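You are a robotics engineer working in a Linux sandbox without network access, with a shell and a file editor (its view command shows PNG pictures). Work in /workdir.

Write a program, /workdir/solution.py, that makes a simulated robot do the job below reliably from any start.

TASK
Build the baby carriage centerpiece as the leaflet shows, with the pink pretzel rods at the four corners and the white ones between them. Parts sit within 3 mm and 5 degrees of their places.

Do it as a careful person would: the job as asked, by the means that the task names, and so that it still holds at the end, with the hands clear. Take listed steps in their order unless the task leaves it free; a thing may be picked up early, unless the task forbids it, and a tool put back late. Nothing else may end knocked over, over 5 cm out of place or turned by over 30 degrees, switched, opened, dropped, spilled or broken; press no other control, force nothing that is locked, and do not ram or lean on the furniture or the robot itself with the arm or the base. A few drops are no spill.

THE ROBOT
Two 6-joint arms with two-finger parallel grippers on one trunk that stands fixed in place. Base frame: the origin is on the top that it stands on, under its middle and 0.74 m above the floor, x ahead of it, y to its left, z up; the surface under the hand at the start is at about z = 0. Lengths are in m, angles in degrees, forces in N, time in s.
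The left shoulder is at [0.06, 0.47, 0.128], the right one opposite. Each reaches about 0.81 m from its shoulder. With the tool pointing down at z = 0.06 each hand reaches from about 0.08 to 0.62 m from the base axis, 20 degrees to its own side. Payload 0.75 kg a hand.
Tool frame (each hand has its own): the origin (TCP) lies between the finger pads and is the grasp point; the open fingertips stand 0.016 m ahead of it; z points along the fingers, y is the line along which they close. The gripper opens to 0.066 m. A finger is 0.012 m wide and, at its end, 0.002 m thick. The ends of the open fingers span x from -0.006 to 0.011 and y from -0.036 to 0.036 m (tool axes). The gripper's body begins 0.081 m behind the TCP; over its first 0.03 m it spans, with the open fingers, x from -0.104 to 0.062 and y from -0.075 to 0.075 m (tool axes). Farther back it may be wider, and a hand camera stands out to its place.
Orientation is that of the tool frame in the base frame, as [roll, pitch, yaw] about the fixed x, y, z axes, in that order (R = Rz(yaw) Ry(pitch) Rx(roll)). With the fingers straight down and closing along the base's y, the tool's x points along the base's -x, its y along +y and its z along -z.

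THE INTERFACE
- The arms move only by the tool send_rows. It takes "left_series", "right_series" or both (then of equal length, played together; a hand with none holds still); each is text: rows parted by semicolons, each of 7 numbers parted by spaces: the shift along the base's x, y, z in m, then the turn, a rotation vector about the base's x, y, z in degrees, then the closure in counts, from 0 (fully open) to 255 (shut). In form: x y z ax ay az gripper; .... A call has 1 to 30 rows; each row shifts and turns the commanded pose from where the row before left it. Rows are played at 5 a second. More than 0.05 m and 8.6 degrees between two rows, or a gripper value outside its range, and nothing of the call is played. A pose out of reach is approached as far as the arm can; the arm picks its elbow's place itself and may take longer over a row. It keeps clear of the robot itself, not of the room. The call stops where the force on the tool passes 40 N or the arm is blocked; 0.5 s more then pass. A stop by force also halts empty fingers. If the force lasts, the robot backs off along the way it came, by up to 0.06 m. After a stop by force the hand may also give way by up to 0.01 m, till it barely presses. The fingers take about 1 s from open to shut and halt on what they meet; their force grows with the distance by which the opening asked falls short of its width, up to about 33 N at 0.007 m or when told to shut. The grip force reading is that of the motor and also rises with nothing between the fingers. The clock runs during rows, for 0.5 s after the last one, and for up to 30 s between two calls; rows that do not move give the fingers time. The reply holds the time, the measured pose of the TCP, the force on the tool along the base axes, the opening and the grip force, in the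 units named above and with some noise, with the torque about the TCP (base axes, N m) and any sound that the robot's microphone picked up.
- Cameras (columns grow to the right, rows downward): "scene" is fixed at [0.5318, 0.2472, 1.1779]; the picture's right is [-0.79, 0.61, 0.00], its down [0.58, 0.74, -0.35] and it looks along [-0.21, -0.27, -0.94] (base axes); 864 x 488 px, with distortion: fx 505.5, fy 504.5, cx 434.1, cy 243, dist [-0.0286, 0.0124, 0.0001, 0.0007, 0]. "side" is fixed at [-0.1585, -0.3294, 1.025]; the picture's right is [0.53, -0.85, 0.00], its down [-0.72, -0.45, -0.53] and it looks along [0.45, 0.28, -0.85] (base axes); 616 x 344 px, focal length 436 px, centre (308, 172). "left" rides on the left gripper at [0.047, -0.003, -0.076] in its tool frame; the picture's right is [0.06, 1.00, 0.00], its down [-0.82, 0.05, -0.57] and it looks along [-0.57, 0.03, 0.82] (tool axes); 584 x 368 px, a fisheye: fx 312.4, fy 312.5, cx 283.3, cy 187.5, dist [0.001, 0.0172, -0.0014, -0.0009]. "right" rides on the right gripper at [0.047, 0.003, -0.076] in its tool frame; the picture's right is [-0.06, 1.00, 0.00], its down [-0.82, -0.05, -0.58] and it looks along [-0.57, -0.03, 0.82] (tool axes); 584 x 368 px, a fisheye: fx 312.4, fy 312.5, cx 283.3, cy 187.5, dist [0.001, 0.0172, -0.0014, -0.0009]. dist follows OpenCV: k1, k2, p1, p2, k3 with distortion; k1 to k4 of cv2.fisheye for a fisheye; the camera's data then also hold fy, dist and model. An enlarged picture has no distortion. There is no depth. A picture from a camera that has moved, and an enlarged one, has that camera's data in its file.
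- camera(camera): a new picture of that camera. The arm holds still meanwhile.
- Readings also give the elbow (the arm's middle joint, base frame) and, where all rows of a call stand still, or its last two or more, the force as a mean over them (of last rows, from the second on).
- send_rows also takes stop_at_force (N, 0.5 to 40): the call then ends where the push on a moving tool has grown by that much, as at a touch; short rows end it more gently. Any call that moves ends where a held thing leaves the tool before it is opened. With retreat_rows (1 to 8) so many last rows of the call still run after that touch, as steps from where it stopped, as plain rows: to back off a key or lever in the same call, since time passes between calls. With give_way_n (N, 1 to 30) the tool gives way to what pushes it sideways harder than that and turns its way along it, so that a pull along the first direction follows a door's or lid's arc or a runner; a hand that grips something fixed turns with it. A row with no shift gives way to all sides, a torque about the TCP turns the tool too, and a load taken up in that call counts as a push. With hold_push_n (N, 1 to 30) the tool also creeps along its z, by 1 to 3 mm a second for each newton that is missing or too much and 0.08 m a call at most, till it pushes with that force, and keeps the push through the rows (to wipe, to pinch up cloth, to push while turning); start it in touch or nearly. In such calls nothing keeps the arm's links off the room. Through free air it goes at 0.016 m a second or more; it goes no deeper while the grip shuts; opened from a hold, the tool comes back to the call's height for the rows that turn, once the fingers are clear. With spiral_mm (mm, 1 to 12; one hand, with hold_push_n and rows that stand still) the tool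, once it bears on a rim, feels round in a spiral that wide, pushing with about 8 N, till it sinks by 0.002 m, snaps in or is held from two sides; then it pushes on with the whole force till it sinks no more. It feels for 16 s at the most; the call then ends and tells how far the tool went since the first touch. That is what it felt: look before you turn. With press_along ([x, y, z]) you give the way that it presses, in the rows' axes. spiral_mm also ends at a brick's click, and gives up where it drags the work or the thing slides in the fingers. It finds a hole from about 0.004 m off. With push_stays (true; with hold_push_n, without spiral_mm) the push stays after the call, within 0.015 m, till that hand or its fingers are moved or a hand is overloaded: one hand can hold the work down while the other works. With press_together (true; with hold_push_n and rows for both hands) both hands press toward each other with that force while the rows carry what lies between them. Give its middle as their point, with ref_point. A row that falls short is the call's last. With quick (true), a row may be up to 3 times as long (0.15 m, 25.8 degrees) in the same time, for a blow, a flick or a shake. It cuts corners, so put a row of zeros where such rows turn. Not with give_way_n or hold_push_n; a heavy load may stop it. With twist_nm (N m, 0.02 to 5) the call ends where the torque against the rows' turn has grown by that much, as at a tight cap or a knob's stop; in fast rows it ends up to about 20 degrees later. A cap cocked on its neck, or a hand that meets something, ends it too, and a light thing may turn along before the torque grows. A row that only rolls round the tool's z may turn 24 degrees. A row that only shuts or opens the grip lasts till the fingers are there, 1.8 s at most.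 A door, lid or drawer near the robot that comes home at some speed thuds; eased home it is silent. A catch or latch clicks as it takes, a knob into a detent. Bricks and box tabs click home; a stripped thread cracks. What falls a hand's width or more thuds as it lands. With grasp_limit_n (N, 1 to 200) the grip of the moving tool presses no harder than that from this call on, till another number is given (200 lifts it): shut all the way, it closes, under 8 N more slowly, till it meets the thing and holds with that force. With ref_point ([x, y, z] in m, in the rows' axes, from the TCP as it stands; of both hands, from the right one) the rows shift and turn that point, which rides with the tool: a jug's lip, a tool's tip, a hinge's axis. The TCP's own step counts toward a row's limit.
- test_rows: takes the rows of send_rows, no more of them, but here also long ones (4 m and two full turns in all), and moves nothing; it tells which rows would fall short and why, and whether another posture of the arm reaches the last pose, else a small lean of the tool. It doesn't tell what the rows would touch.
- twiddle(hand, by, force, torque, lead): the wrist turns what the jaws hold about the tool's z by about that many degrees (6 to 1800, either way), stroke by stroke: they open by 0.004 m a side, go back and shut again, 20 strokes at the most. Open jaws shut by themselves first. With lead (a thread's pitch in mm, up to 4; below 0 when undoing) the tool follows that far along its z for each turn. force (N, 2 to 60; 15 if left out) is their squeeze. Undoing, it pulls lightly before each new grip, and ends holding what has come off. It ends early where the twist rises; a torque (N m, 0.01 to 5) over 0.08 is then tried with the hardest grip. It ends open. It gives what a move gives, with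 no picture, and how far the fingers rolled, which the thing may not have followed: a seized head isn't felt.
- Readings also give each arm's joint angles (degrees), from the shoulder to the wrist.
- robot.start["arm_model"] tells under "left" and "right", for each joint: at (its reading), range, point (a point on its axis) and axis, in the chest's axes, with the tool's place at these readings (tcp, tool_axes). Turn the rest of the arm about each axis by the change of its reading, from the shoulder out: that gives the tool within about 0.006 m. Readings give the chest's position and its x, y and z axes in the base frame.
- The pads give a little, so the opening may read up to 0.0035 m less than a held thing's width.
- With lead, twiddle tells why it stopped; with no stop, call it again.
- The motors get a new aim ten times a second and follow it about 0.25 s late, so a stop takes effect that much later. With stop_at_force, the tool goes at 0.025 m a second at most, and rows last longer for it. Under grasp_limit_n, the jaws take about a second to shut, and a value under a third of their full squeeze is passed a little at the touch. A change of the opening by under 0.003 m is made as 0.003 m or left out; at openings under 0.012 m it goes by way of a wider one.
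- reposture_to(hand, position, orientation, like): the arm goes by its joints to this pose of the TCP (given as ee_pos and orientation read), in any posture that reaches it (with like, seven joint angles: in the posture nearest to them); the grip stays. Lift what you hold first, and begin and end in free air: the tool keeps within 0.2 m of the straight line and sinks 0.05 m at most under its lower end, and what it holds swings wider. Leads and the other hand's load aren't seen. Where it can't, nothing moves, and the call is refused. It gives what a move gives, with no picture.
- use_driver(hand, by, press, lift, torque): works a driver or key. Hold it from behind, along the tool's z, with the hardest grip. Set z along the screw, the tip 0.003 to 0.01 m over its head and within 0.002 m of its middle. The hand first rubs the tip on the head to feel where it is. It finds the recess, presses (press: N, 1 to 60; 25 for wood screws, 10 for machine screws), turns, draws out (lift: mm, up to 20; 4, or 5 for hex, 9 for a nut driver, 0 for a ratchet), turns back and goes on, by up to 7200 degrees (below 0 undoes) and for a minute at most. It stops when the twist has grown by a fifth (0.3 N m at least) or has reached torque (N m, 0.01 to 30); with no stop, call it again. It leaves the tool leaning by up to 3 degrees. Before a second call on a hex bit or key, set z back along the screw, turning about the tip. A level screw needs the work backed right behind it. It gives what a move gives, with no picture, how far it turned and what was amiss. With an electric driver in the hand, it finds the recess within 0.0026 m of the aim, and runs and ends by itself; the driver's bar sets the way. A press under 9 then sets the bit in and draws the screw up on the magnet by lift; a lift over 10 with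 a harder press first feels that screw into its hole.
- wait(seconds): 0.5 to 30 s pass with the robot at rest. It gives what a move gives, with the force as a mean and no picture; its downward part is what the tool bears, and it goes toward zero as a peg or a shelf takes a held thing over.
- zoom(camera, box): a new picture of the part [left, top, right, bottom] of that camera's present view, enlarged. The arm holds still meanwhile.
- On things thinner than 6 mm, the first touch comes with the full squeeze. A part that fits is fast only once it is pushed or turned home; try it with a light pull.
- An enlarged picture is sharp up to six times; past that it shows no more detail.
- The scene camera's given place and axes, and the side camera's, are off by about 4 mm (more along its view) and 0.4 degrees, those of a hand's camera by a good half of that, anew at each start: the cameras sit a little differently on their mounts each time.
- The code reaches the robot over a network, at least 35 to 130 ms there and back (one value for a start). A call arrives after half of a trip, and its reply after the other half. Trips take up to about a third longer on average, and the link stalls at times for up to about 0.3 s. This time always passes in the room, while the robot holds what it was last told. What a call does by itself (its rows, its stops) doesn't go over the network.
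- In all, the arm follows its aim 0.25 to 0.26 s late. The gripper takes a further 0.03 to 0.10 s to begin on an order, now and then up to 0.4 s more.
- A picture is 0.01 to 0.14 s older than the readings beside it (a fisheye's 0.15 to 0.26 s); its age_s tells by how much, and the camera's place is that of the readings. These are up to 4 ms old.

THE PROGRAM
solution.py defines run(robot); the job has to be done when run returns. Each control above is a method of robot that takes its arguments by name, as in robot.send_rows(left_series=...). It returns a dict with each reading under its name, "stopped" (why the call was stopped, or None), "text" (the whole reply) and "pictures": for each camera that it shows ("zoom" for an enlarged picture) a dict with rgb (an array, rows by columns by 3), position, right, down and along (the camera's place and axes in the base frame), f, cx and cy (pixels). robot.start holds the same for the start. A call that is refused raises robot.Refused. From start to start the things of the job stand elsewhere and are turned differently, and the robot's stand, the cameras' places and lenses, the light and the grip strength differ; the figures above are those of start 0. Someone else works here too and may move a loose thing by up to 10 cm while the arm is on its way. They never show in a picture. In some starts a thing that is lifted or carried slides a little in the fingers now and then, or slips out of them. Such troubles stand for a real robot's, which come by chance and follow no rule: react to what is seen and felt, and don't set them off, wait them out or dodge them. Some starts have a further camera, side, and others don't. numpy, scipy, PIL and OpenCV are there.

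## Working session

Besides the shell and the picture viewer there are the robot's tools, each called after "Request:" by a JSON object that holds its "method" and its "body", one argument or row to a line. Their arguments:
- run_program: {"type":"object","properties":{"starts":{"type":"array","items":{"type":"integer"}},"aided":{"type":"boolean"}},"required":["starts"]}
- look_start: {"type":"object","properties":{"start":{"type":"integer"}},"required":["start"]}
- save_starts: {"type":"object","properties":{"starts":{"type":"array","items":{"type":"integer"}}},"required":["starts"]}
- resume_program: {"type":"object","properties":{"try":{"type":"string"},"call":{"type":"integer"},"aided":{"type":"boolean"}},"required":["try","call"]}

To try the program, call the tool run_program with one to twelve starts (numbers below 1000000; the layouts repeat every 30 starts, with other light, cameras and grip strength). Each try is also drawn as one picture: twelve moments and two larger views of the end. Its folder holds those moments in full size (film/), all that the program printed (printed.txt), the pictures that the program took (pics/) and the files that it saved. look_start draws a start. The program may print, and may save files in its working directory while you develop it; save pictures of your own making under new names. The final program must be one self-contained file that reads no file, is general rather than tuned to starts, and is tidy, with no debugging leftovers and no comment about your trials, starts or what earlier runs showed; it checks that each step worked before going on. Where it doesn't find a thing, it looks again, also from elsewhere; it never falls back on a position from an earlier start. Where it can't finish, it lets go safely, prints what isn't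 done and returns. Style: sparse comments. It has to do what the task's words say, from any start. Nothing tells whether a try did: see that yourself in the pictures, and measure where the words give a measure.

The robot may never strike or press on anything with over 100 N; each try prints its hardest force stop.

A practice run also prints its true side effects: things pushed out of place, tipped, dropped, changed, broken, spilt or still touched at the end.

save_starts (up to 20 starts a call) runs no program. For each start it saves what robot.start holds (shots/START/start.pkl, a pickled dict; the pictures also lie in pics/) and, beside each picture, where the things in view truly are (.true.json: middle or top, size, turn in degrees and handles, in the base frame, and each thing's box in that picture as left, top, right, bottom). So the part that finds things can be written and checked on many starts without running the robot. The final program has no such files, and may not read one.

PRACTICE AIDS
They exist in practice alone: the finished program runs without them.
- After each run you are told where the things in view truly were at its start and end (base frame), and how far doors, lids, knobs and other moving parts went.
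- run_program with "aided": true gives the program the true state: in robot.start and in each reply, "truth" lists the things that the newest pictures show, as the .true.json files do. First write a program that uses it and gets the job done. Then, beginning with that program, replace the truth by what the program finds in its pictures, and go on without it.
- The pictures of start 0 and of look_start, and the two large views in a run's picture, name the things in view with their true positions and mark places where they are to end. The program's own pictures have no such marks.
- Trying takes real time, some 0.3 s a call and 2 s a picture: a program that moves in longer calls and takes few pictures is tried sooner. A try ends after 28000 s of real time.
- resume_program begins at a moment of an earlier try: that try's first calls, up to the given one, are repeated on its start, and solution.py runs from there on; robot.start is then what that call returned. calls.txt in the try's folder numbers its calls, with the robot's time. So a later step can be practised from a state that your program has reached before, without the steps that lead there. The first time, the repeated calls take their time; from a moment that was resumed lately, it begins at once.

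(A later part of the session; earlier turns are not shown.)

```bash
cd /workdir && wc -l src/*.py && ls runs | tail -12
```

```text
   151 src/a_base.py
   360 src/b_vision.py
   315 src/c_parts.py
    86 src/d_search.py
   134 src/e_belief.py
   187 src/f_arm.py
   143 src/g_plan.py
   395 src/h_world.py
   649 src/i_job.py
    16 src/j_run.py
  2436 total
016_start35
017_start13
018_start13
019_start13
020_start61
020_start64
020_start66
020_start67
020_start68
020_start69
020_start74
020_start79
```

```bash
cd /workdir && cat src/g_plan.py
```

```text
# ---------------------------------------------------------------- planning

# The leaning mast, the things at the table's far side and the arms' bases, with the berth that the robot gives itself.
FURNITURE = mm(((-57, 57), (-57, 57), (0, 75)), ((740, 1200), (-600, 600), (0, 150)),
               *[((-0.28 * z - 55, -0.28 * z + 22), (-26, 26), (z, z + 120)) for z in range(0, 720, 120)],
               *[((-50, x), (b * 470 - y, b * 470 + y), (0, z)) for b in SIDES
                 for x, y, z in ((170, 110, 25), (168, 50, 90), (145, 82, 90), (120, 62, 170))])


def posture_cost(q):
    if q is None or (q < Q_LOW + 4 * DEG).any() or (q > Q_HIGH - 4 * DEG).any() or q[2] < 40 * DEG or q[4] < 15 * DEG:
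        return np.inf
    d = q / DEG
    over = np.array([(56 - d[2]) / 10, (d[2] - 150) / 15, (30 - d[4]) / 12, (d[4] - 112) / 8, (abs(d[3]) - 70) / 60,
                     (abs(d[5]) - 150) / 20, (-45 - d[1]) / 30])
    return (np.maximum(over, 0) ** 2).sum()


def arm_balls(side, q, hand):
    """Balls over the whole arm; hand holds those that ride with the tool."""
    frames = chain(side, q)
    elbow, wrist = frames[2][:3, 3], frames[4][:3, 3]
    links = [np.r_[elbow + s * (wrist - elbow), 0.045] for s in (0, 0.2, 0.4, 0.6, 0.8)]
    links += [np.r_[apply(frames[1], (0, y, UPPER)), 0.026] for y in (-0.02, 0.02)]
    return np.r_[np.c_[apply(frames[-1], hand[:, :3]), hand[:, 3]], links]


def carried(kind, in_hand):
    return np.c_[apply(in_hand, kind.points), np.zeros(len(kind.points))]


class Room:
    """Obstacles: the table, boxes for furniture and things, balls for another arm."""

    def __init__(self, things, balls=None):
        parts = [(FURNITURE, np.eye(4))] + [(kind.boxes, T) for kind, T in things]
        self.R = np.concatenate([[T[:3, :3]] * len(boxes) for boxes, T in parts])
        self.centre = np.concatenate([apply(T, boxes.mean(2)) for boxes, T in parts])
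        self.half = np.concatenate([np.ptp(boxes, axis=2) / 2 for boxes, _ in parts])
        self.extent = np.einsum('nij,nj->ni', np.abs(self.R), self.half)
        self.balls = balls

    def clearance(self, balls, enough=0.04, table=True):
        P, r = balls[:, :3], balls[:, 3]
        low, high = (P - r[:, None]).min(0) - enough, (P + r[:, None]).max(0) + enough
        least = min(enough, (P[:, 2] - r).min()) if table else enough
        near = ((self.centre + self.extent > low) & (self.centre - self.extent < high)).all(1)
        if near.any():
            d = np.abs((P - self.centre[near, None]) @ self.R[near]) - self.half[near, None]
            least = min(least, (np.sqrt((np.maximum(d, 0) ** 2).sum(2)) + np.minimum(d.max(2), 0) - r).min())
        if self.balls is not None:
            least = min(least, (cdist(P, self.balls[:, :3]) - r[:, None] - self.balls[:, 3]).min())
        return least


def joint_line(side, a, b, step=0.02):
    """Postures from a (left out) to b, about one step of the hand apart."""
    sweep = np.abs(b - a) @ (0.45, 0.45, 0.35, 0.2, 0.2, 0.15)
    return [a + s * (b - a) for s in np.linspace(0, 1, int(sweep / step) + 2)[1:]]


def tool_line(side, q, goal, step=0.01):
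    """Postures along the straight line to a tool pose, or None if it leaves the arm's reach."""
    start, path = fk(side, q), [q]
    distance, angle = gap(start, goal)
    for s in np.linspace(0, 1, int(max(distance, angle * 0.15) / step) + 2)[1:]:
        q = ik(side, blend(start, goal, s), path[-1])
        if q is None or (q < Q_LOW).any() or (q > Q_HIGH).any() or q[2] < 28 * DEG:
            return None
        path.append(q)
    return path[1:]


def route(side, start, goal, hand, room):
    """Corners of a free path in joint space; near its ends it may be as tight as they are."""
    def free(q):
        return room.clearance(arm_balls(side, q, hand))

    def ladders(end, ways):
        """Straight ways out from a posture, each with its cost and the room at its top."""
        found = []
        for way in ways:
            rungs, least = [end], free(end)
            need = min(least - 0.002, 0.02)
            while least >= need and len(rungs) < 8:
                if len(rungs) > 1 or not found:
                    found.append((0.08 * len(rungs) + 40 * max(0.022 - least, 0) + 0.2 * (1 - way[2]), rungs, least - 0.002))
                q = ik(side, pose(0.025 * way) @ fk(side, rungs[-1]), rungs[-1])
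                if posture_cost(q) == np.inf or free((q + rungs[-1]) / 2) < need:
                    break
                rungs, least = rungs + [q], free(q)
        return cheapest(found, 14)

    def passable(up, vias, down, margin):
        ends = [(rungs[-1], least) for _, rungs, least in (up, down)]
        corners = [ends[0][0], *vias, ends[1][0]]
        if any(free(q) < margin for q in vias):
            return False
        line = [q for a, b in zip(corners, corners[1:]) for q in joint_line(side, a, b, 0.012)]
        return all(free(line[i]) > min([margin] + [least + 0.08 * np.abs(line[i] - q).max() for q, least in ends])
                   for i in sorted(range(len(line)), key=lambda i: (i % 8 != 3, i % 2)))

    def detours(pairs):
        rng = np.random.default_rng(0)
        for k in range(1200):
            _, up, _, down = pairs[int(rng.uniform() ** 2 * len(pairs))]
            a, b = up[1][-1], down[1][-1]
            back, fold, pitch, swing = rng.uniform((0, -35, -25, -25), (50, 30, 25, 25)) * DEG * rng.uniform(0.15, 1)
            lift = np.array([swing * (k % 3 == 0), -back, fold, 0, back - fold + pitch * (k % 4 == 0), 0])
            shares = [(rng.uniform(),), (0, 1), np.sort(rng.uniform(size=2)), (0, 0.5, 1)][k % 7 % 4]
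            vias = [a + np.clip(s + rng.normal(size=6) * 0.35 * (k % 5 > 1), 0, 1) * (b - a) + lift * rng.uniform(0, 1.5) for s in shares]
            for q in vias:
                q[4] = np.clip(q[4], 20 * DEG, 117 * DEG)
            if all(posture_cost(q) < np.inf for q in vias):
                length = np.linalg.norm(np.diff([a, *vias, b], axis=0) * (1, 1, 1, 0.4, 0.4, 0.2), axis=1).sum()
                yield length + up[0] + down[0], up, vias, down

    slants = [unit((np.cos(a), np.sin(a), rise)) for a in np.arange(0, 360, 30) * DEG for rise in (0.2, 1.2)]
    for ways, margin in (([EZ], 0.022), ([EZ, *slants], 0.022), ([EZ], 0.012), ([EZ, *slants], 0.012)):
        ups, downs = ladders(start, ways), ladders(goal, ways)
        pairs = cheapest([(up[0] + down[0], up, [], down) for up in ups for down in downs], None)
        for paths in (pairs, detours(pairs)):
            for _, up, vias, down in cheapest(paths, None):
                if passable(up, vias, down, margin):
                    return up[1] + vias + down[1][::-1]
    return None


def viewpoints(side, mount, focus, distances, heights=(20, 35, 50, 65, 80)):
    """Postures, with their costs, from which the hand camera has the focus in the free part of its picture."""
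    sight = unit((-0.3, 0, 1))
    base = tool_pose(mount[:3, 3], sight, EY)
    for distance in distances:
        for height in np.array(heights) * DEG:
            for bearing in np.arange(0, 360, 15) * DEG:
                out = np.r_[np.cos(height) * np.array([np.cos(bearing), np.sin(bearing)]), np.sin(height)]
                eye = tool_pose(focus + distance * out, -out, np.cross(EZ, out))
                for roll in np.array([0, 180, 60, -60, 120, -120]) * DEG:
                    q = ik(side, eye @ turn(EZ, roll) @ inv(base))
                    if posture_cost(q) < 3:
                        yield posture_cost(q), q, eye[:3, 3]
```

```bash
cd /workdir && sed -n 1,330p src/i_job.py
```

```text
# ---------------------------------------------------------------- choosing grasps and places

STATION = flat(0.24, 0.0, 45 * DEG)
BACK = shift(z=-0.05)
HOPELESS = 12


def stance(side, poses, width, room):
    """The cost of a few tool poses, for their postures and their room."""
    postures = [ik(side, T) for T in poses]
    cost = max(map(posture_cost, postures))
    if cost > 6:
        return np.inf
    hand = hand_balls(min(width, OPEN))
    least = min(room.clearance(arm_balls(side, q, hand), 0.01) for q in postures)
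    return np.inf if least < -0.002 else cost + (max(0.007 - least, 0) / 0.004) ** 2


def differ(A, B):
    """Whether a plan made for one pose no longer serves for the other."""
    distance, angle = gap(A, B)
    return distance > 0.015 or angle > 10 * DEG


class Plan:
    """A way to take a thing to a seat; placed is the thing's final pose on the seat's base."""

    def __init__(self, cost, arm, thing, grasp, seat, base, placed):
        self.cost, self.arm, self.thing, self.grasp, self.seat, self.base, self.placed = cost, arm, thing, grasp, seat, base, placed
        self.watched_from, self.pecks = [], 0

    def goal(self, height, aside=0.0):
        """The tool pose that holds the thing so far out of its seat."""
        return self.base.T @ pose(self.seat.way * height + aside) @ self.placed @ inv(self.thing.local)

    def misfit(self, aside=0.0):
        """How far the thing's highest tip is out of the seat, and how far any is aside."""
        tips = self.thing.kind.tips
        d = apply(inv(self.base.T) @ self.thing.T, tips) - apply(self.placed, tips) - aside
        return (d @ self.seat.way).max(), np.linalg.norm(np.cross(d, self.seat.way), axis=1).max()


class Planner(World):
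    @property
    def chassis(self):
        return self.all_of(CHASSIS)[0]

    @property
    def carriage(self):
        return [t for t in self.things if t.rides_on(self.chassis)]

    def free(self, seats):
        return [s for s in seats if not any(t.seat is s and t.home for t in self.things)]

    def loose(self, kind):
        """The parts of a kind to choose from: one that is in a hand or out of true comes first."""
        things = [t for t in self.all_of(kind) if not t.home]
        return [t for t in things if isinstance(t.parent, Arm)] or [t for t in things if t.seat][:1] or things

    def way_out(self, thing):
        return thing.parent.T[:3, :3] @ thing.seat.way * (thing.seat.stroke + 0.016) if thing.seat else 0.04 * EZ

    def pick_cost(self, arm, thing, grasp, T, room):
        if np.linalg.norm(T[:3, 3] - SHOULDER[arm.side]) > 0.8:
            return np.inf
        T = T @ grasp.T
        return 0.6 * stance(arm.side, [T, T @ BACK, pose(self.way_out(thing)) @ T], grasp.opening, room)

    def picks(self, things, but=()):
        """Each way to take one of the things: its cost, the arm, the thing and the grasp."""
        kind, found = things[0].kind, []
        if isinstance(arm := things[0].parent, Arm):
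            return [(0.0, arm, arm.held, Grasp(inv(arm.held.local), arm.width + 0.001, 0))]
        for grasps in (kind.grasps, kind.spare):
            for thing, arm in [(t, a) for t in things for a in self.arms.values() if not a.held]:
                room = self.room(arm, [thing, *but], alone=True)
                found += [(g.cost + 1.5 * thing.shunned.count(g) + self.pick_cost(arm, thing, g, thing.T, room), arm, thing, g)
                          for g in grasps]
            if any(cost < 2 for cost, *_ in found):
                break
        return cheapest(found, None)

    def plan(self, picks, seats, moved=np.eye(4), earlier=()):
        """The cheapest plan with one of the picks, were the carriage moved by the given transform and the earlier steps done."""
        best, known, things = None, {}, {thing for _, _, thing, _ in picks}
        room = Room([(t.kind, moved @ t.T if t.rides_on(self.chassis) else t.T) for t in self.things if t not in things]
                    + [(kind, moved @ self.all_of(s.base)[0].T @ s.T) for kind, filled in earlier for s in filled])
        for cost, arm, thing, grasp in picks:
            if best and cost > best.cost:
                break
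            for seat in [s for s in seats if all(t is thing or t.seat is not s for t in self.things)]:
                base = self.all_of(seat.base)[0]
                B = moved @ base.T
                near, far = (pose(B[:3, :3] @ seat.way * (seat.stroke + h)) for h in (0.018, seat.headroom))
                for turned in thing.kind.turns + ([turn(EZ, np.pi)] if thing.kind is DECK else []):
                    T = B @ seat.T @ turned @ grasp.T
                    key = arm.side, (T.round(3) + 0.0).tobytes()
                    if key not in known:
                        known[key] = stance(arm.side, [T, T @ BACK, near @ T], grasp.width + 0.009, room)
                        if seat.headroom and known[key] < np.inf:
                            known[key] += 0.25 * stance(arm.side, [far @ T], grasp.width, room)
                    if cost + known[key] < (best.cost if best else np.inf):
                        best = Plan(cost + known[key], arm, thing, grasp, seat, base, seat.T @ turned)
        return best

    def touch_up(self, picks):
        """A plan for a part that is in its seat but out of true, unless it had better be drawn out first."""
        thing = picks[0][2]
        if not thing.seat or thing.setbacks % 3 == 0:
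            return None
        room, T = Room([(t.kind, t.T) for t in self.things if t is not thing]), thing.parent.T @ thing.placed
        for cost, arm, grasp in cheapest((cost + stance(arm.side, [T @ g.T, T @ g.T @ BACK], g.width + 0.009, room), arm, g)
                                         for cost, arm, _, g in picks):
            plan = Plan(cost, arm, thing, grasp, thing.seat, thing.parent, thing.placed)
            out, aside = plan.misfit()
            trace('touch up', thing.kind.name, float(cost), out / MM, aside / MM)
            return plan if cost < 10 and out < thing.seat.stroke - 0.004 and aside < 3 * MM else None

    def spots(self, thing, rest):
        """Poses for a thing on free parts of the table, the roomiest first."""
        room, chosen = Room([(t.kind, t.T) for t in self.things if t is not thing]), []
        places = [(room.clearance(np.array([[x, y, 0.015, 0]]), 0.14, False), x, y)
                  for x in np.arange(0.1, 0.47, 0.02) for y in np.arange(-0.44, 0.45, 0.02)]
        for free, x, y in sorted(places, reverse=True):
            if free > 0.04 and all(np.hypot(x - u, y - v) > 0.055 for u, v in chosen):
                chosen.append((x, y))
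        poses = [flat(x, y, yaw) @ pose(-apply(rest, thing.kind.middle) * (1, 1, 0)) @ rest
                 for x, y in chosen for yaw in np.arange(0, 360, 30) * DEG]
        return [T for T in poses if room.clearance(carried(thing.kind, T), table=False) > 0.015]

    def detour(self, thing, seats):
        """The cost, the arm, the grasp and a spot for laying a thing down where it is handier for its seat."""
        holds = self.picks([thing])[:8]
        onward = [self.plan([(g.cost, arm, thing, g)], seats) for arm in self.arms.values() for g in thing.kind.from_above]
        onward = cheapest([(p.cost, p.arm, thing, p.grasp) for p in onward if p], 16)
        room, found = Room([(t.kind, t.T) for t in self.things if t is not thing]), []
        for T in self.spots(thing, thing.kind.rests[0]):
            first = cheapest((0.3 * cost + self.pick_cost(arm, thing, g, T, room), arm, g) for cost, arm, _, g in holds)
            for there, arm, grasp in first:
                far = 2 * gap(thing.T, T)[0] + 0.1 * gap(thing.T, T)[1]
                found += [(there + far + cost + self.pick_cost(a, thing, g, T, room), arm, grasp, T) for cost, a, _, g in onward]
        return cheapest(found)

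    def stations(self):
        """Poses of the carriage with room to turn, the handiest for both arms first."""
        room = Room([(t.kind, t.T) for t in self.things if t not in self.carriage and not isinstance(t.parent, Arm)])
        spots = []
        for x in np.arange(0.18, 0.4, 0.01):
            for y in np.arange(-0.12, 0.13, 0.01):
                free = room.clearance(np.array([[x, y, 0.02, 0.107]]), table=False)
                spots.append((np.hypot(x - STATION[0, 3], 2 * (y - STATION[1, 3])) + 6 * max(0.012 - free, 0), x, y))
        chosen = []
        for cost, x, y in sorted(spots):
            if all(np.hypot(x - u, y - v) > 0.035 for _, u, v in chosen) and len(chosen) < 10:
                chosen.append((cost, x, y))
        poses = [(cost + abs(a) * 0.0015, flat(x, y, yaw_of(STATION) + a * DEG + half)) for cost, x, y in chosen
                 for a in (0, 18, -18, 36, -36) for half in (0, np.pi)]
        return [T for _, T in sorted(poses, key=lambda p: p[0] + 0.005 * gap(p[1], self.chassis.T)[1])]

    def tracks(self, goal):
        """Free ways on the table from the carriage's pose to another."""
        carriage, start = self.carriage, self.chassis.T
        room = Room([(t.kind, t.T) for t in self.things if t not in carriage and not isinstance(t.parent, Arm)])
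        body = np.concatenate([carried(t.kind, inv(start) @ t.T) for t in carriage])
        need = min(0.006, room.clearance(np.c_[apply(start, body[:, :3]), body[:, 3]], table=False) - 0.001)
        way, short = goal[:2, 3] - start[:2, 3], wrap(yaw_of(goal) - yaw_of(start))
        s = np.linspace(0, 1, int((np.linalg.norm(way) + 0.1 * abs(short)) / 0.007) + 3)
        early, late = np.clip(2 * s, 0, 1), np.clip(2 * s - 1, 0, 1)
        for angle in (short, short - np.sign(short) * 2 * np.pi)[:2 if abs(short) > 2.4 else 1]:
            for gone, turned in ((s, s), (early, late), (late, early)):
                track = [flat(*(start[:2, 3] + g * way), yaw_of(start) + t * angle) for g, t in zip(gone, turned)]
                if all(room.clearance(np.c_[apply(T, body[:, :3]), body[:, 3]], table=False) > need for T in track):
                    yield track

    def shove_plan(self, goal):
        """An arm, a part of the carriage, a grasp and a track by which to slide the carriage to a pose."""
        chassis, carriage = self.chassis, self.carriage
        handles = [t for t in carriage if t is chassis or t.home and t.kind in (LONG_PANEL, DECK, HOOD)]
        outside = Room([(t.kind, t.T) for t in self.things if t not in carriage and not isinstance(t.parent, Arm)])
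        for track in self.tracks(goal):
            best = (np.inf,)
            for arm in [a for a in self.arms.values() if not a.held]:
                for thing in handles:
                    room = self.room(arm, [thing], alone=True)
                    for grasp in thing.kind.grasps:
                        held = inv(chassis.T) @ thing.T @ grasp.T
                        postures = [ik(arm.side, T @ held) for T in track]
                        cost = 2 * grasp.cost + thing.shunned.count(grasp) + max(map(posture_cost, postures))
                        if cost < best[0] and np.abs(np.diff(postures, axis=0)).max() < 1:
                            cost += stance(arm.side, [track[0] @ held, track[0] @ held @ BACK], grasp.opening, room)
                            cost += stance(arm.side, [T @ held for T in track[::3]] + [goal @ held @ BACK], grasp.opening, outside)
                            if cost < best[0]:
                                best = cost, arm, thing, grasp, track
            if best[0] < 8:
                return best[1:]

    def prospects(self, kind, seats, earlier):
        """A function that tells what each seat would cost, beyond the easiest pick, were the carriage at another pose."""
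        things = self.loose(kind)
        thing, picks = things[0], self.picks(things, self.carriage)
        if thing.seat:
            seats, picks = [thing.seat], cheapest([(g.cost, arm, thing, g) for arm in self.arms.values() for g in kind.grasps], None)
        ease, _, thing, _ = picks[0] if picks else (0, None, thing, None)
        picks = [p for p in picks if p[2] is thing][:None if thing.seat else 80]

        def costs(T):
            moved, left = T @ inv(self.chassis.T), picks
            if not thing.seat and not isinstance(thing.parent, Arm) and gap(T, thing.T)[0] < 0.4:
                room = Room([(t.kind, moved @ t.T) for t in self.carriage])
                left = [(max(cost, g.cost + self.pick_cost(arm, thing, g, thing.T, room)), arm, thing, g) for cost, arm, _, g in picks]
            for cost, arm, _, _ in cheapest(left if not thing.parent else []):
                left = left + [(cost + 2.5 + g.cost, arm, thing, g) for g in kind.from_above]
            plans = [self.plan(cheapest(left, None), [seat], moved, earlier) for seat in seats]
            found = sorted(min(p.cost - ease, HOPELESS) if p else HOPELESS for p in plans)
            return found[:min(len(things), 2 if kind is WHEEL else 4)]
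        return costs

    def better_station(self, steps, urgent):
        """A shove to where the arms best reach the parts and free seats of these steps, if one is called for."""
        prospects = [self.prospects(*step, steps[:k]) for k, step in enumerate(steps)]

        def costs(T):
            return [cost for prospect in prospects for cost in prospect(T)]

        now, options = costs(self.chassis.T), []
        if max(now) < 1.7:
            return None
        for T in self.stations()[:70]:
            if urgent and prospects[0](T)[0] > now[0] - 1:
                continue
            there = costs(T)
            if urgent or sum(there) < sum(now) - 1.5:
                options.append((sum(there) + 0.02 * len(options), T))
                if max(there) < 1.2 and self.shove_plan(T):
                    break
        for _, T in cheapest(options, None):
            if shove := self.shove_plan(T):
                trace('shove', T[:2, 3], yaw_of(T) / DEG, shove[0].side, shove[1].kind.name, np.array(now), np.array(costs(T)))
                return shove


# ---------------------------------------------------------------- handling the parts

class Builder(Planner):
    def go(self, arm, T):
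        q = ik(arm.side, T)
        if q is None:
            raise Failed(f'a pose is out of the {arm.side} arm\'s reach')
        self.travel(arm, q)

    def make_way(self, arm, T, margin=0.035):
        """Parks the other arm if it is near this one's work."""
        other = self.other(arm)
        balls = Room([], arm_balls(other.side, other.joints, self.hand(other)))
        postures = [q for q in (ik(arm.side, T), ik(arm.side, T @ BACK)) if q is not None]
        if any(balls.clearance(arm_balls(arm.side, q, self.hand(arm)), 0.06, False) < margin for q in postures):
            self.park(other)

    def close_in(self, arm, thing, grasp):
        """Steers the open fingers round a thing and shuts them."""
        root, was = thing.root, thing.T
        thing.shunned.append(grasp)
        self.make_way(arm, was @ grasp.T)
        arm.set_opening(grasp.opening)
        self.go(arm, shift(z=0.02) @ was @ grasp.T @ BACK)
        least = 0.33 if thing.setbacks else 0.45
        if self.find(self.picture(arm.side), root, True, least) == 0:
            if not self.find(self.picture(arm.side, apply(root.T, root.kind.points), 0.02), root, True, least):
                raise Missing(root)
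        try:
            for back in (0.045, 0.022):
                if differ(was, thing.T):
                    raise Failed(f'the {thing.kind.name} lies differently than was thought')
                arm.settle(thing.T @ grasp.T @ shift(z=-back), 2 * MM)
                view = self.picture(arm.side, self.in_sight(arm.side, [thing]), 0.035)
                if root is not thing:
                    self.see(view, root, True, least)
                seen = self.find(view, thing, False, least)
                trace('close in', thing.kind.name, seen, untwist(inv(thing.T @ grasp.T) @ arm.T) / np.r_[[MM] * 3, [DEG] * 3])
                if seen == 0:
                    raise Missing(thing)
            arm.settle(thing.T @ grasp.T @ shift(z=-0.012), 1 * MM)
            arm.settle(thing.T @ grasp.T, 1.2 * MM)
        except Failed:
            left = 0.05 + (inv(was @ grasp.T) @ arm.T)[2, 3]
            if left > 0.01:
                arm.glide(arm.T @ shift(z=-left))
            raise
        width = arm.shut(thing.kind.squeeze)
        trace('gripped', thing.kind.name, width / MM, untwist(inv(thing.T @ grasp.T) @ arm.T) / np.r_[[MM] * 3, [DEG] * 3])
        if not max(grasp.width - 0.005, 0.0012) < width < grasp.width + 0.004:
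            self.let_go(arm, grasp.opening, arm.T)
            raise Missing(thing)
        thing.shunned.remove(grasp)

    def let_go(self, arm, opening, centred):
        arm.held = None
        arm.open(opening)
        aside = (inv(arm.T) @ centred)[1, 3]
        if abs(aside) > 1.2 * MM:
            arm.glide(arm.T @ shift(y=aside), free=False)
        arm.glide(centred @ BACK, step=0.008, free=False)

    def grip(self, arm, thing, grasp):
        self.close_in(arm, thing, grasp)
        if thing.parent:
            thing.root.loosen(spread(1, 1, 0, 0, 0, 0.5))
        local = twist(untwist(inv(arm.T) @ thing.T @ grasp.T) * (1, 0, 1, 0, 1, 0)) @ inv(grasp.T)
        thing.origin, thing.seat, arm.held = (thing.parent, thing.local, thing.seat), None, thing
        thing.reset(arm, local, moved_cov(spread(1.2, 0.25, 1.2, 0.8, 2, 0.8), inv(local)))

    def take(self, arm, thing, grasp):
        away = self.way_out(thing)
        self.grip(arm, thing, grasp)
        arm.glide(pose(away) @ arm.T, step=0.006, free=False)
        trace('lifted', arm.width / MM)

    def lay_down(self, arm, T):
        thing = arm.held
        self.make_way(arm, T @ inv(thing.local))
        self.go(arm, shift(z=0.04) @ T @ inv(thing.local))
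        self.slacken(thing)
        self.find(self.picture(arm.side), thing)
        arm.settle(shift(z=0.012) @ T @ inv(thing.local), 2 * MM)
        arm.glide(shift(z=-0.001) @ T @ inv(thing.local), step=0.004, free=False)
        thing.rest = thing.kind.rests[0]
        thing.reset(None, T, 0 * ON_TABLE)
        thing.loosen(0.3 * thing.play())
```

```bash
cd /workdir && sed -n 330,660p src/i_job.py; cat src/j_run.py
```

```text
        thing.loosen(0.3 * thing.play())
        self.let_go(arm, arm.width + 0.014, arm.T)

    def set_aside(self, arm):
        """Lays what a hand holds on a free spot: lying if the hand allows it, else as it hangs."""
        thing, room, hanging = arm.held, self.room(arm, alone=True), pose(R=arm.held.T[:3, :3])
        for rest in (thing.kind.rests[0], shift(z=-apply(hanging, thing.kind.points)[:, 2].min()) @ hanging):
            ways = [(stance(arm.side, [T @ inv(thing.local), shift(z=0.04) @ T @ inv(thing.local)], arm.width + 0.014, room), T)
                    for T in self.spots(thing, rest)]
            for _, T in cheapest(ways):
                return self.lay_down(arm, T)

    def slacken(self, thing):
        """Allows for a held part's having slid in the fingers and pushed the carriage."""
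        thing.loosen(0.08 * thing.play())
        self.chassis.loosen(spread(1, 1, 0, 0, 0, 0.5) * (4 if thing.kind is WHEEL else 0.1))

    def doubt(self, base, thing, points):
        cov = self.belief.doubt(base, thing)
        return max(np.sqrt(np.linalg.eigvalsh(moved_cov(cov, pose(-p))[:3, :3])[-1]) for p in points)

    def see_carriage(self, view, base):
        """Fits what a part's place is measured from; returns the best support."""
        if base.kind is CHASSIS and self.all_of(DECK)[0].home:
            return self.see(view, base, True) or 0
        return max([self.see(view, t) or 0 for t in dict.fromkeys((base.root, base))])

    def picture_of(self, plan, name, margin):
        """A picture of a held part at its seat, if this camera sees the part."""
        base, thing, own = plan.base, plan.thing, name == plan.arm.side
        points = self.in_sight(name, [base, thing] if own else [thing])
        if points is not None:
            mouths = apply(base.T @ pose(plan.seat.way * plan.seat.stroke) @ plan.placed, thing.kind.tips)
            return self.picture(name, points, 0.008) if own else self.picture(name, np.r_[mouths, apply(thing.T, thing.kind.points)], margin)

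    def watch(self, plan, sure, wide=False, pushed=0.0):
        """Looks at the held part and its seat, from both hands and then from elsewhere, until its tips are known so well."""
        def see_base(view):
            return (self.see(view, base.root, True) or 0) if wide else self.see_carriage(view, base)

        def known(within):
            return max(there) > 0 and max(held) > 0 and self.doubt(base, thing, thing.kind.tips) < within

        base, thing, observer, margin = plan.base, plan.thing, self.other(plan.arm), 0.06 if wide else 0.02
        views = [view for arm in (observer, plan.arm) if (view := self.picture_of(plan, arm.side, margin))]
        there, held = [0] + [see_base(view) for view in views], [0]
        if views:
            if max(there) < 0.55 and self.rethink(views, base.root, True):
                there.append(1)
            if pushed and thing.kind is not WHEEL:
                way = base.T[:3, :3] @ plan.seat.way
                self.rethink(views, thing, guesses=[pose(way * slid) @ thing.T for slid in np.arange(0.003, min(pushed, 0.024) + 0.003, 0.003)])
            held += [support for view in views if (support := self.see(view, thing)) is not None]
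            if min(held[1:], default=0) < 0.55 and (self.rethink(views, thing) or max(held) < 0.5 and self.slipped(views, thing)):
                held.append(1)
        for name in (*self.fixed, observer.side):
            if known(sure if name in self.fixed else max(2 * sure, 0.7 * MM)):
                break
            if name == observer.side and (not max(there) or len(plan.watched_from) > 4 or not self.post_observer(plan)):
                break
            if view := self.picture_of(plan, name, margin):
                there.append(see_base(view))
                held.append(self.find(view, thing) or 0)
        trace('watch', np.array(there[1:]), np.array(held[1:]), np.array(plan.misfit()) / MM, self.doubt(base, thing, thing.kind.tips) / MM,
              rotvec(inv(base.T) @ thing.T @ inv(plan.placed)) / DEG)
        if not max(there):
            raise Missing(base)
        if not max(held):
            raise Failed(f'the {thing.kind.name} is not seen in the fingers')

    def post_observer(self, plan):
        """Takes the other hand's camera to where it sees the part go in, each time to another place."""
        def taste(out):
            return 0.8 * (1 - abs(out @ hover[:3, 1])) + 6 * sum(max(out @ u - 0.75, 0) for u in plan.watched_from[-2:])

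        arm, observer, kind, stroke = plan.arm, self.other(plan.arm), plan.thing.kind, plan.seat.stroke
        hover = plan.goal(stroke + 0.016)
        poses = hover, plan.goal(0), plan.goal(0) @ BACK, shift(z=0.06) @ hover
        postures = [q for q in (ik(arm.side, T) for T in poses) if q is not None]
        if not postures:
            raise Failed(f'the seat is out of the {arm.side} arm\'s reach')
        balls = np.concatenate([arm_balls(arm.side, q, self.hand(arm)) for q in postures + [arm.joints]]) + (0, 0, 0, 0.01)
        rest = [t for t in self.things if t is not plan.thing]
        near_tips = kind.points[np.argsort(cdist(kind.points, kind.tips).min(1))[:8]]
        keys = np.r_[apply(plan.goal(stroke + 0.003) @ plan.thing.local, np.r_[kind.tips, kind.tips, near_tips]),
                     apply(plan.goal(0) @ plan.thing.local, (near_tips[::2] + 2 * kind.middle) / 3)]
        scenery = [(t.kind.shape, t.T) for t in rest] + self.masks(arm, postures[0])
        went = not observer.held and self.go_look(observer, keys, (0.2, 0.26, 0.32), 42 if plan.seat.way[2] else 25,
                                                  Room([(t.kind, t.T) for t in rest], balls), scenery, taste)
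        plan.watched_from.append(unit(observer.camera.T[:3, 3] - keys.mean(0)))
        self.make_way(arm, hover, 0.01)
        return went

    def engage(self, plan):
        """Pecks at the seat's mouth until the part's tips are seen to be in."""
        arm, stroke, way = plan.arm, plan.seat.stroke, plan.seat.way
        for _ in range(4):
            aside = np.cross(way, self.chance.normal(size=3)) * min(0.08 * plan.pecks, 0.6) * MM
            # A level axle finds the hole of a wheel that bears on its tip and sweeps down across it.
            level = EZ - way * way[2]
            above = aside + level * 2.5 * MM
            for _ in range(3):
                arm.settle(plan.goal(stroke + 0.003, above), 1.0 * MM)
                self.watch(plan, 0.35 * MM)
                if plan.misfit(above)[1] < 1.2 * MM:
                    break
            sweep = [plan.goal(stroke - 0.0015, above), plan.goal(stroke - 0.01, aside - level * 1.5 * MM)]
            arm.glide(*(sweep if level.any() else [plan.goal(stroke - 0.007, aside)]), step=0.003, free=False)
            self.slacken(plan.thing)
            self.watch(plan, 0.5 * MM, pushed=0.009)
            trace('peck', plan.pecks, (plan.misfit()[0] - stroke) / MM)
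            plan.pecks += 1
            if plan.misfit()[0] < stroke - 0.003:
                return True
        return False

    def push_home(self, plan):
        for tolerance in mm(1.2, 1.5, 2.5):
            left = plan.misfit()[0] + 0.0015
            plan.arm.glide(plan.goal(-0.0015), step=0.004, free=False)
            self.slacken(plan.thing)
            self.watch(plan, 0.5 * MM, pushed=max(left, 0.003))
            out, aside = plan.misfit()
            if out < tolerance and aside < 3 * MM:
                return True
            if out > plan.seat.stroke - 0.003:
                break
        return False

    def put(self, plan, engaged=False):
        """Brings a held part home and lets go; engaged says that it is part of the way in already."""
        arm, thing, seat = plan.arm, plan.thing, plan.seat
        for attempt in range(4):
            try:
                self.post_observer(plan)
                if engaged:
                    self.watch(plan, 0.4 * MM)
                else:
                    if not attempt:
                        self.go(arm, plan.goal(seat.stroke + np.clip(seat.headroom, 0.016, 0.046)))
                    expected = plan.goal(0)
                    self.slacken(thing)
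                    self.watch(plan, 0.8 * MM, wide=True)
                    if differ(expected, plan.goal(0)):
                        raise Failed(f'the {thing.kind.name} or the carriage has shifted')
                    arm.settle(plan.goal(seat.stroke + 0.008), 1.5 * MM)
                    self.watch(plan, 0.3 * MM)
                if (engaged or self.engage(plan)) and self.push_home(plan):
                    return self.release(plan)
            except Dropped:
                raise
            except Failed:
                self.withdraw(plan)
                raise
            self.withdraw(plan)
            engaged = False
        raise Failed(f'the {thing.kind.name} does not go in')

    def withdraw(self, plan):
        out, aside = plan.misfit()
        left = plan.seat.stroke + 0.016 - out
        if plan.arm.held and left > 0 and aside < 0.03:
            plan.arm.glide(pose(plan.base.T[:3, :3] @ plan.seat.way * left) @ plan.arm.T, step=0.004, free=False)

    def release(self, plan):
        thing, centred = plan.thing, plan.goal(max(plan.misfit()[0], 0))
        thing.reset(plan.base, plan.placed, spread(0.1, 0.1, 0.1, 0.1, 0.1, 0.1))
        thing.seat, thing.placed = plan.seat, plan.placed
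        self.unchecked.insert(0, thing)
        self.let_go(plan.arm, plan.grasp.width + (0.02 if thing.kind is SIGN else 0.009), centred)
        self.chassis.loosen(spread(1, 1, 0, 0, 0, 0.5))

    def off_seat(self, thing):
        """How far and by what angle a part is off its place."""
        kind, T = thing.kind, inv(thing.placed) @ thing.local
        angle = np.linalg.norm(rotvec(T) if kind.spin is None else np.cross(T[:3, :3] @ kind.spin, kind.spin))
        d = apply(thing.local, kind.middle) - apply(thing.placed, kind.middle)
        return np.linalg.norm(d - thing.seat.way * min(d @ thing.seat.way, 0)), angle

    def inspect(self, thing):
        """Measures where a released part sits; one that seems out of true is measured again from elsewhere."""
        base, share = thing.parent, (0.75, 0.75, 0.9, 0.9, 1, 1, 1.6)[min(thing.setbacks, 6)]
        thing.home, found = False, False
        for standing in (True, False):
            thing.reset(base, thing.local, thing.play())
            votes = 0
            for view in self.glances(thing, standing):
                support = self.find(view, thing) if self.see_carriage(view, base) else None
                votes += 0 if support is None else 1 if support else -1
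                if votes < -2 or votes > 0 and self.doubt(base, thing, [thing.kind.middle]) < 0.5 * MM:
                    break
            found |= votes > 0
            distance, angle = self.off_seat(thing)
            trace('inspect', thing.kind.name, found, untwist(inv(thing.placed) @ thing.local) / np.r_[[MM] * 3, [DEG] * 3],
                  distance / MM, angle / DEG, 'doubt', self.doubt(base, thing, [thing.kind.middle]) / MM)
            if votes > 0 and distance < 3 * MM * share and angle < 5 * DEG * share:
                thing.home = True
                return
        if not found:
            raise Missing(thing)
        thing.setbacks += 1

    def shove(self, arm, thing, grasp, track):
        """Slides the carriage over the table."""
        chassis = self.chassis
        self.park(self.other(arm))
        self.close_in(arm, thing, grasp)
        held, drift = inv(chassis.T) @ arm.T, chassis.T @ inv(track[0])
        path = [ik(arm.side, shift(z=0.001) @ blend(drift @ T, T, s) @ held) for T, s in zip(track, np.linspace(0, 1, len(track)))]
        if all(q is not None for q in path):
            arm.follow(path, free=False)
        T = arm.T @ inv(held)
        chassis.reset(None, flat(T[0, 3], T[1, 3], yaw_of(T)), spread(4, 4, 0.1, 0.05, 0.05, 4))
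        self.unchecked = [t for t in self.all_of(DECK, WHEEL, thing.kind) if t.seat]
        self.let_go(arm, grasp.opening, arm.T)
        if not self.find(self.picture(arm.side), chassis, True):
            raise Missing(chassis)
        trace('shoved', untwist(inv(track[-1]) @ chassis.T) / np.r_[[MM] * 3, [DEG] * 3])

    def advance(self, steps, fresh):
        """Does the next thing for the first of these steps: moves the carriage, moves a part, or fits one.

        Returns whether there was anything to do.
        """
        kind, seats = steps[0]
        things = self.loose(kind)
        picks = self.picks(things)
        if picks and (plan := self.touch_up(picks)):
            self.grip(plan.arm, plan.thing, plan.grasp)
            self.put(plan, engaged=True)
            return True
        plan = self.plan(picks, seats)
        cost = plan.cost if plan else np.inf
        if cost > 4 and kind in (HOOD, HANDLE) and isinstance(things[0].parent, Arm):
            return False
        if (fresh or cost > 4) and self.shoves < 12 and (shove := self.better_station(steps, cost > 4)):
            self.shoves += 1
            if not fresh:
                self.census()
            self.shove(*shove)
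            return True
        for thing in [t for t in things if not t.parent and cost > 5 and t.setbacks < 4]:
            for total, arm, grasp, T in self.detour(thing, seats):
                trace('detour', kind.name, cost, total, T[:2, 3])
                if total + 1 < cost:
                    thing.setbacks += 1
                    self.take(arm, thing, grasp)
                    self.lay_down(arm, T)
                    return True
        if plan:
            trace('plan', kind.name, plan.arm.side, float(cost), plan.seat.T[:3, 3] / MM, 'tilt', float(np.arccos(-plan.grasp.T[2, 2]) / DEG))
            if not plan.arm.held:
                self.take(plan.arm, plan.thing, plan.grasp)
            self.put(plan)
        return bool(plan)

    def work_on(self, steps, fresh):
        """Keeps to the leaflet's order, unless a part is hemmed in by those that come after it."""
        if fresh:
            self.census()
        if self.advance(steps, fresh):
            return
        thing = self.loose(steps[0][0])[0]
        if isinstance(thing.parent, Arm):
            return self.set_aside(thing.parent)
        if not thing.setbacks or not any(self.advance(steps[k:], False) for k in range(1, len(steps))):
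            raise Stuck(thing)

    def recover(self, trouble):
        thing = trouble.thing
        thing.setbacks += 1
        if isinstance(trouble, Dropped):
            fell, (parent, local, thing.seat) = thing.T, thing.origin
            thing.parent.held = None
            thing.reset(parent, local, 0 * ON_TABLE)
            if parent and self.confirm(thing):
                return
            thing.reset(None, fell, ON_TABLE)
        self.refind(thing.root)
        if thing.parent and not self.confirm(thing):
            self.refind(thing)

    def open_steps(self):
        """The leaflet's steps that are not done, stage by stage."""
        stages = [[(kind, self.free(seats)) for kind, seats in stage if self.free(seats)] for stage in STAGES]
        return [steps for steps in stages if steps]

    def build(self):
        for arm in self.arms.values():
            self.calibrate_mount(arm)
        self.survey()
        self.chance, self.unchecked, self.shoves = np.random.default_rng(0), [], 0
        left, troubles, reviewed, trouble = np.inf, 0, False, None
        for _ in range(90):
            try:
                if isinstance(trouble, (Missing, Dropped)):
                    self.recover(trouble)
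                trouble = None
                if not self.all_of(PINK_ROD):
                    self.sort_rods()
                while self.unchecked:
                    if self.unchecked[0].seat:
                        self.inspect(self.unchecked[0])
                    self.unchecked.pop(0)
                if stages := self.open_steps():
                    count = sum(map(len, stages))
                    fresh, left, reviewed = count < left, min(left, count), False
                    held = [arm.held.kind for arm in self.arms.values() if arm.held]
                    begun = [steps[k:] for steps in stages for k, (kind, _) in enumerate(steps) if kind in held]
                    self.work_on((begun or stages)[0], fresh)
                elif reviewed:
                    return
                else:
                    self.unchecked, reviewed = self.all_of(WHEEL, HOOD, HANDLE, WHITE_ROD, PINK_ROD, SIGN), True
            except Failed as error:
                trace('TROUBLE', str(error))
                trouble, troubles = error, troubles + (6 if isinstance(error, Stuck) else 1)
                if troubles > 24:
                    raise
        raise Failed('the parts do not stay in place')


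def run(robot):
    builder = Builder(robot)
    try:
        builder.build()
    except (Failed, robot.Refused) as error:
        print(f'Stopped: {error}.')
    for arm in builder.arms.values():
        with suppress(Failed, robot.Refused):
            if arm.held:
                builder.set_aside(arm)
    with suppress(Failed, robot.Refused):
        builder.park_both()
    left = [f'{kind.name} ({len(seats)})' for steps in builder.open_steps() for kind, seats in steps]
    print('Not in place: ' + ', '.join(left) + '.' if left else 'The carriage is built.')
```

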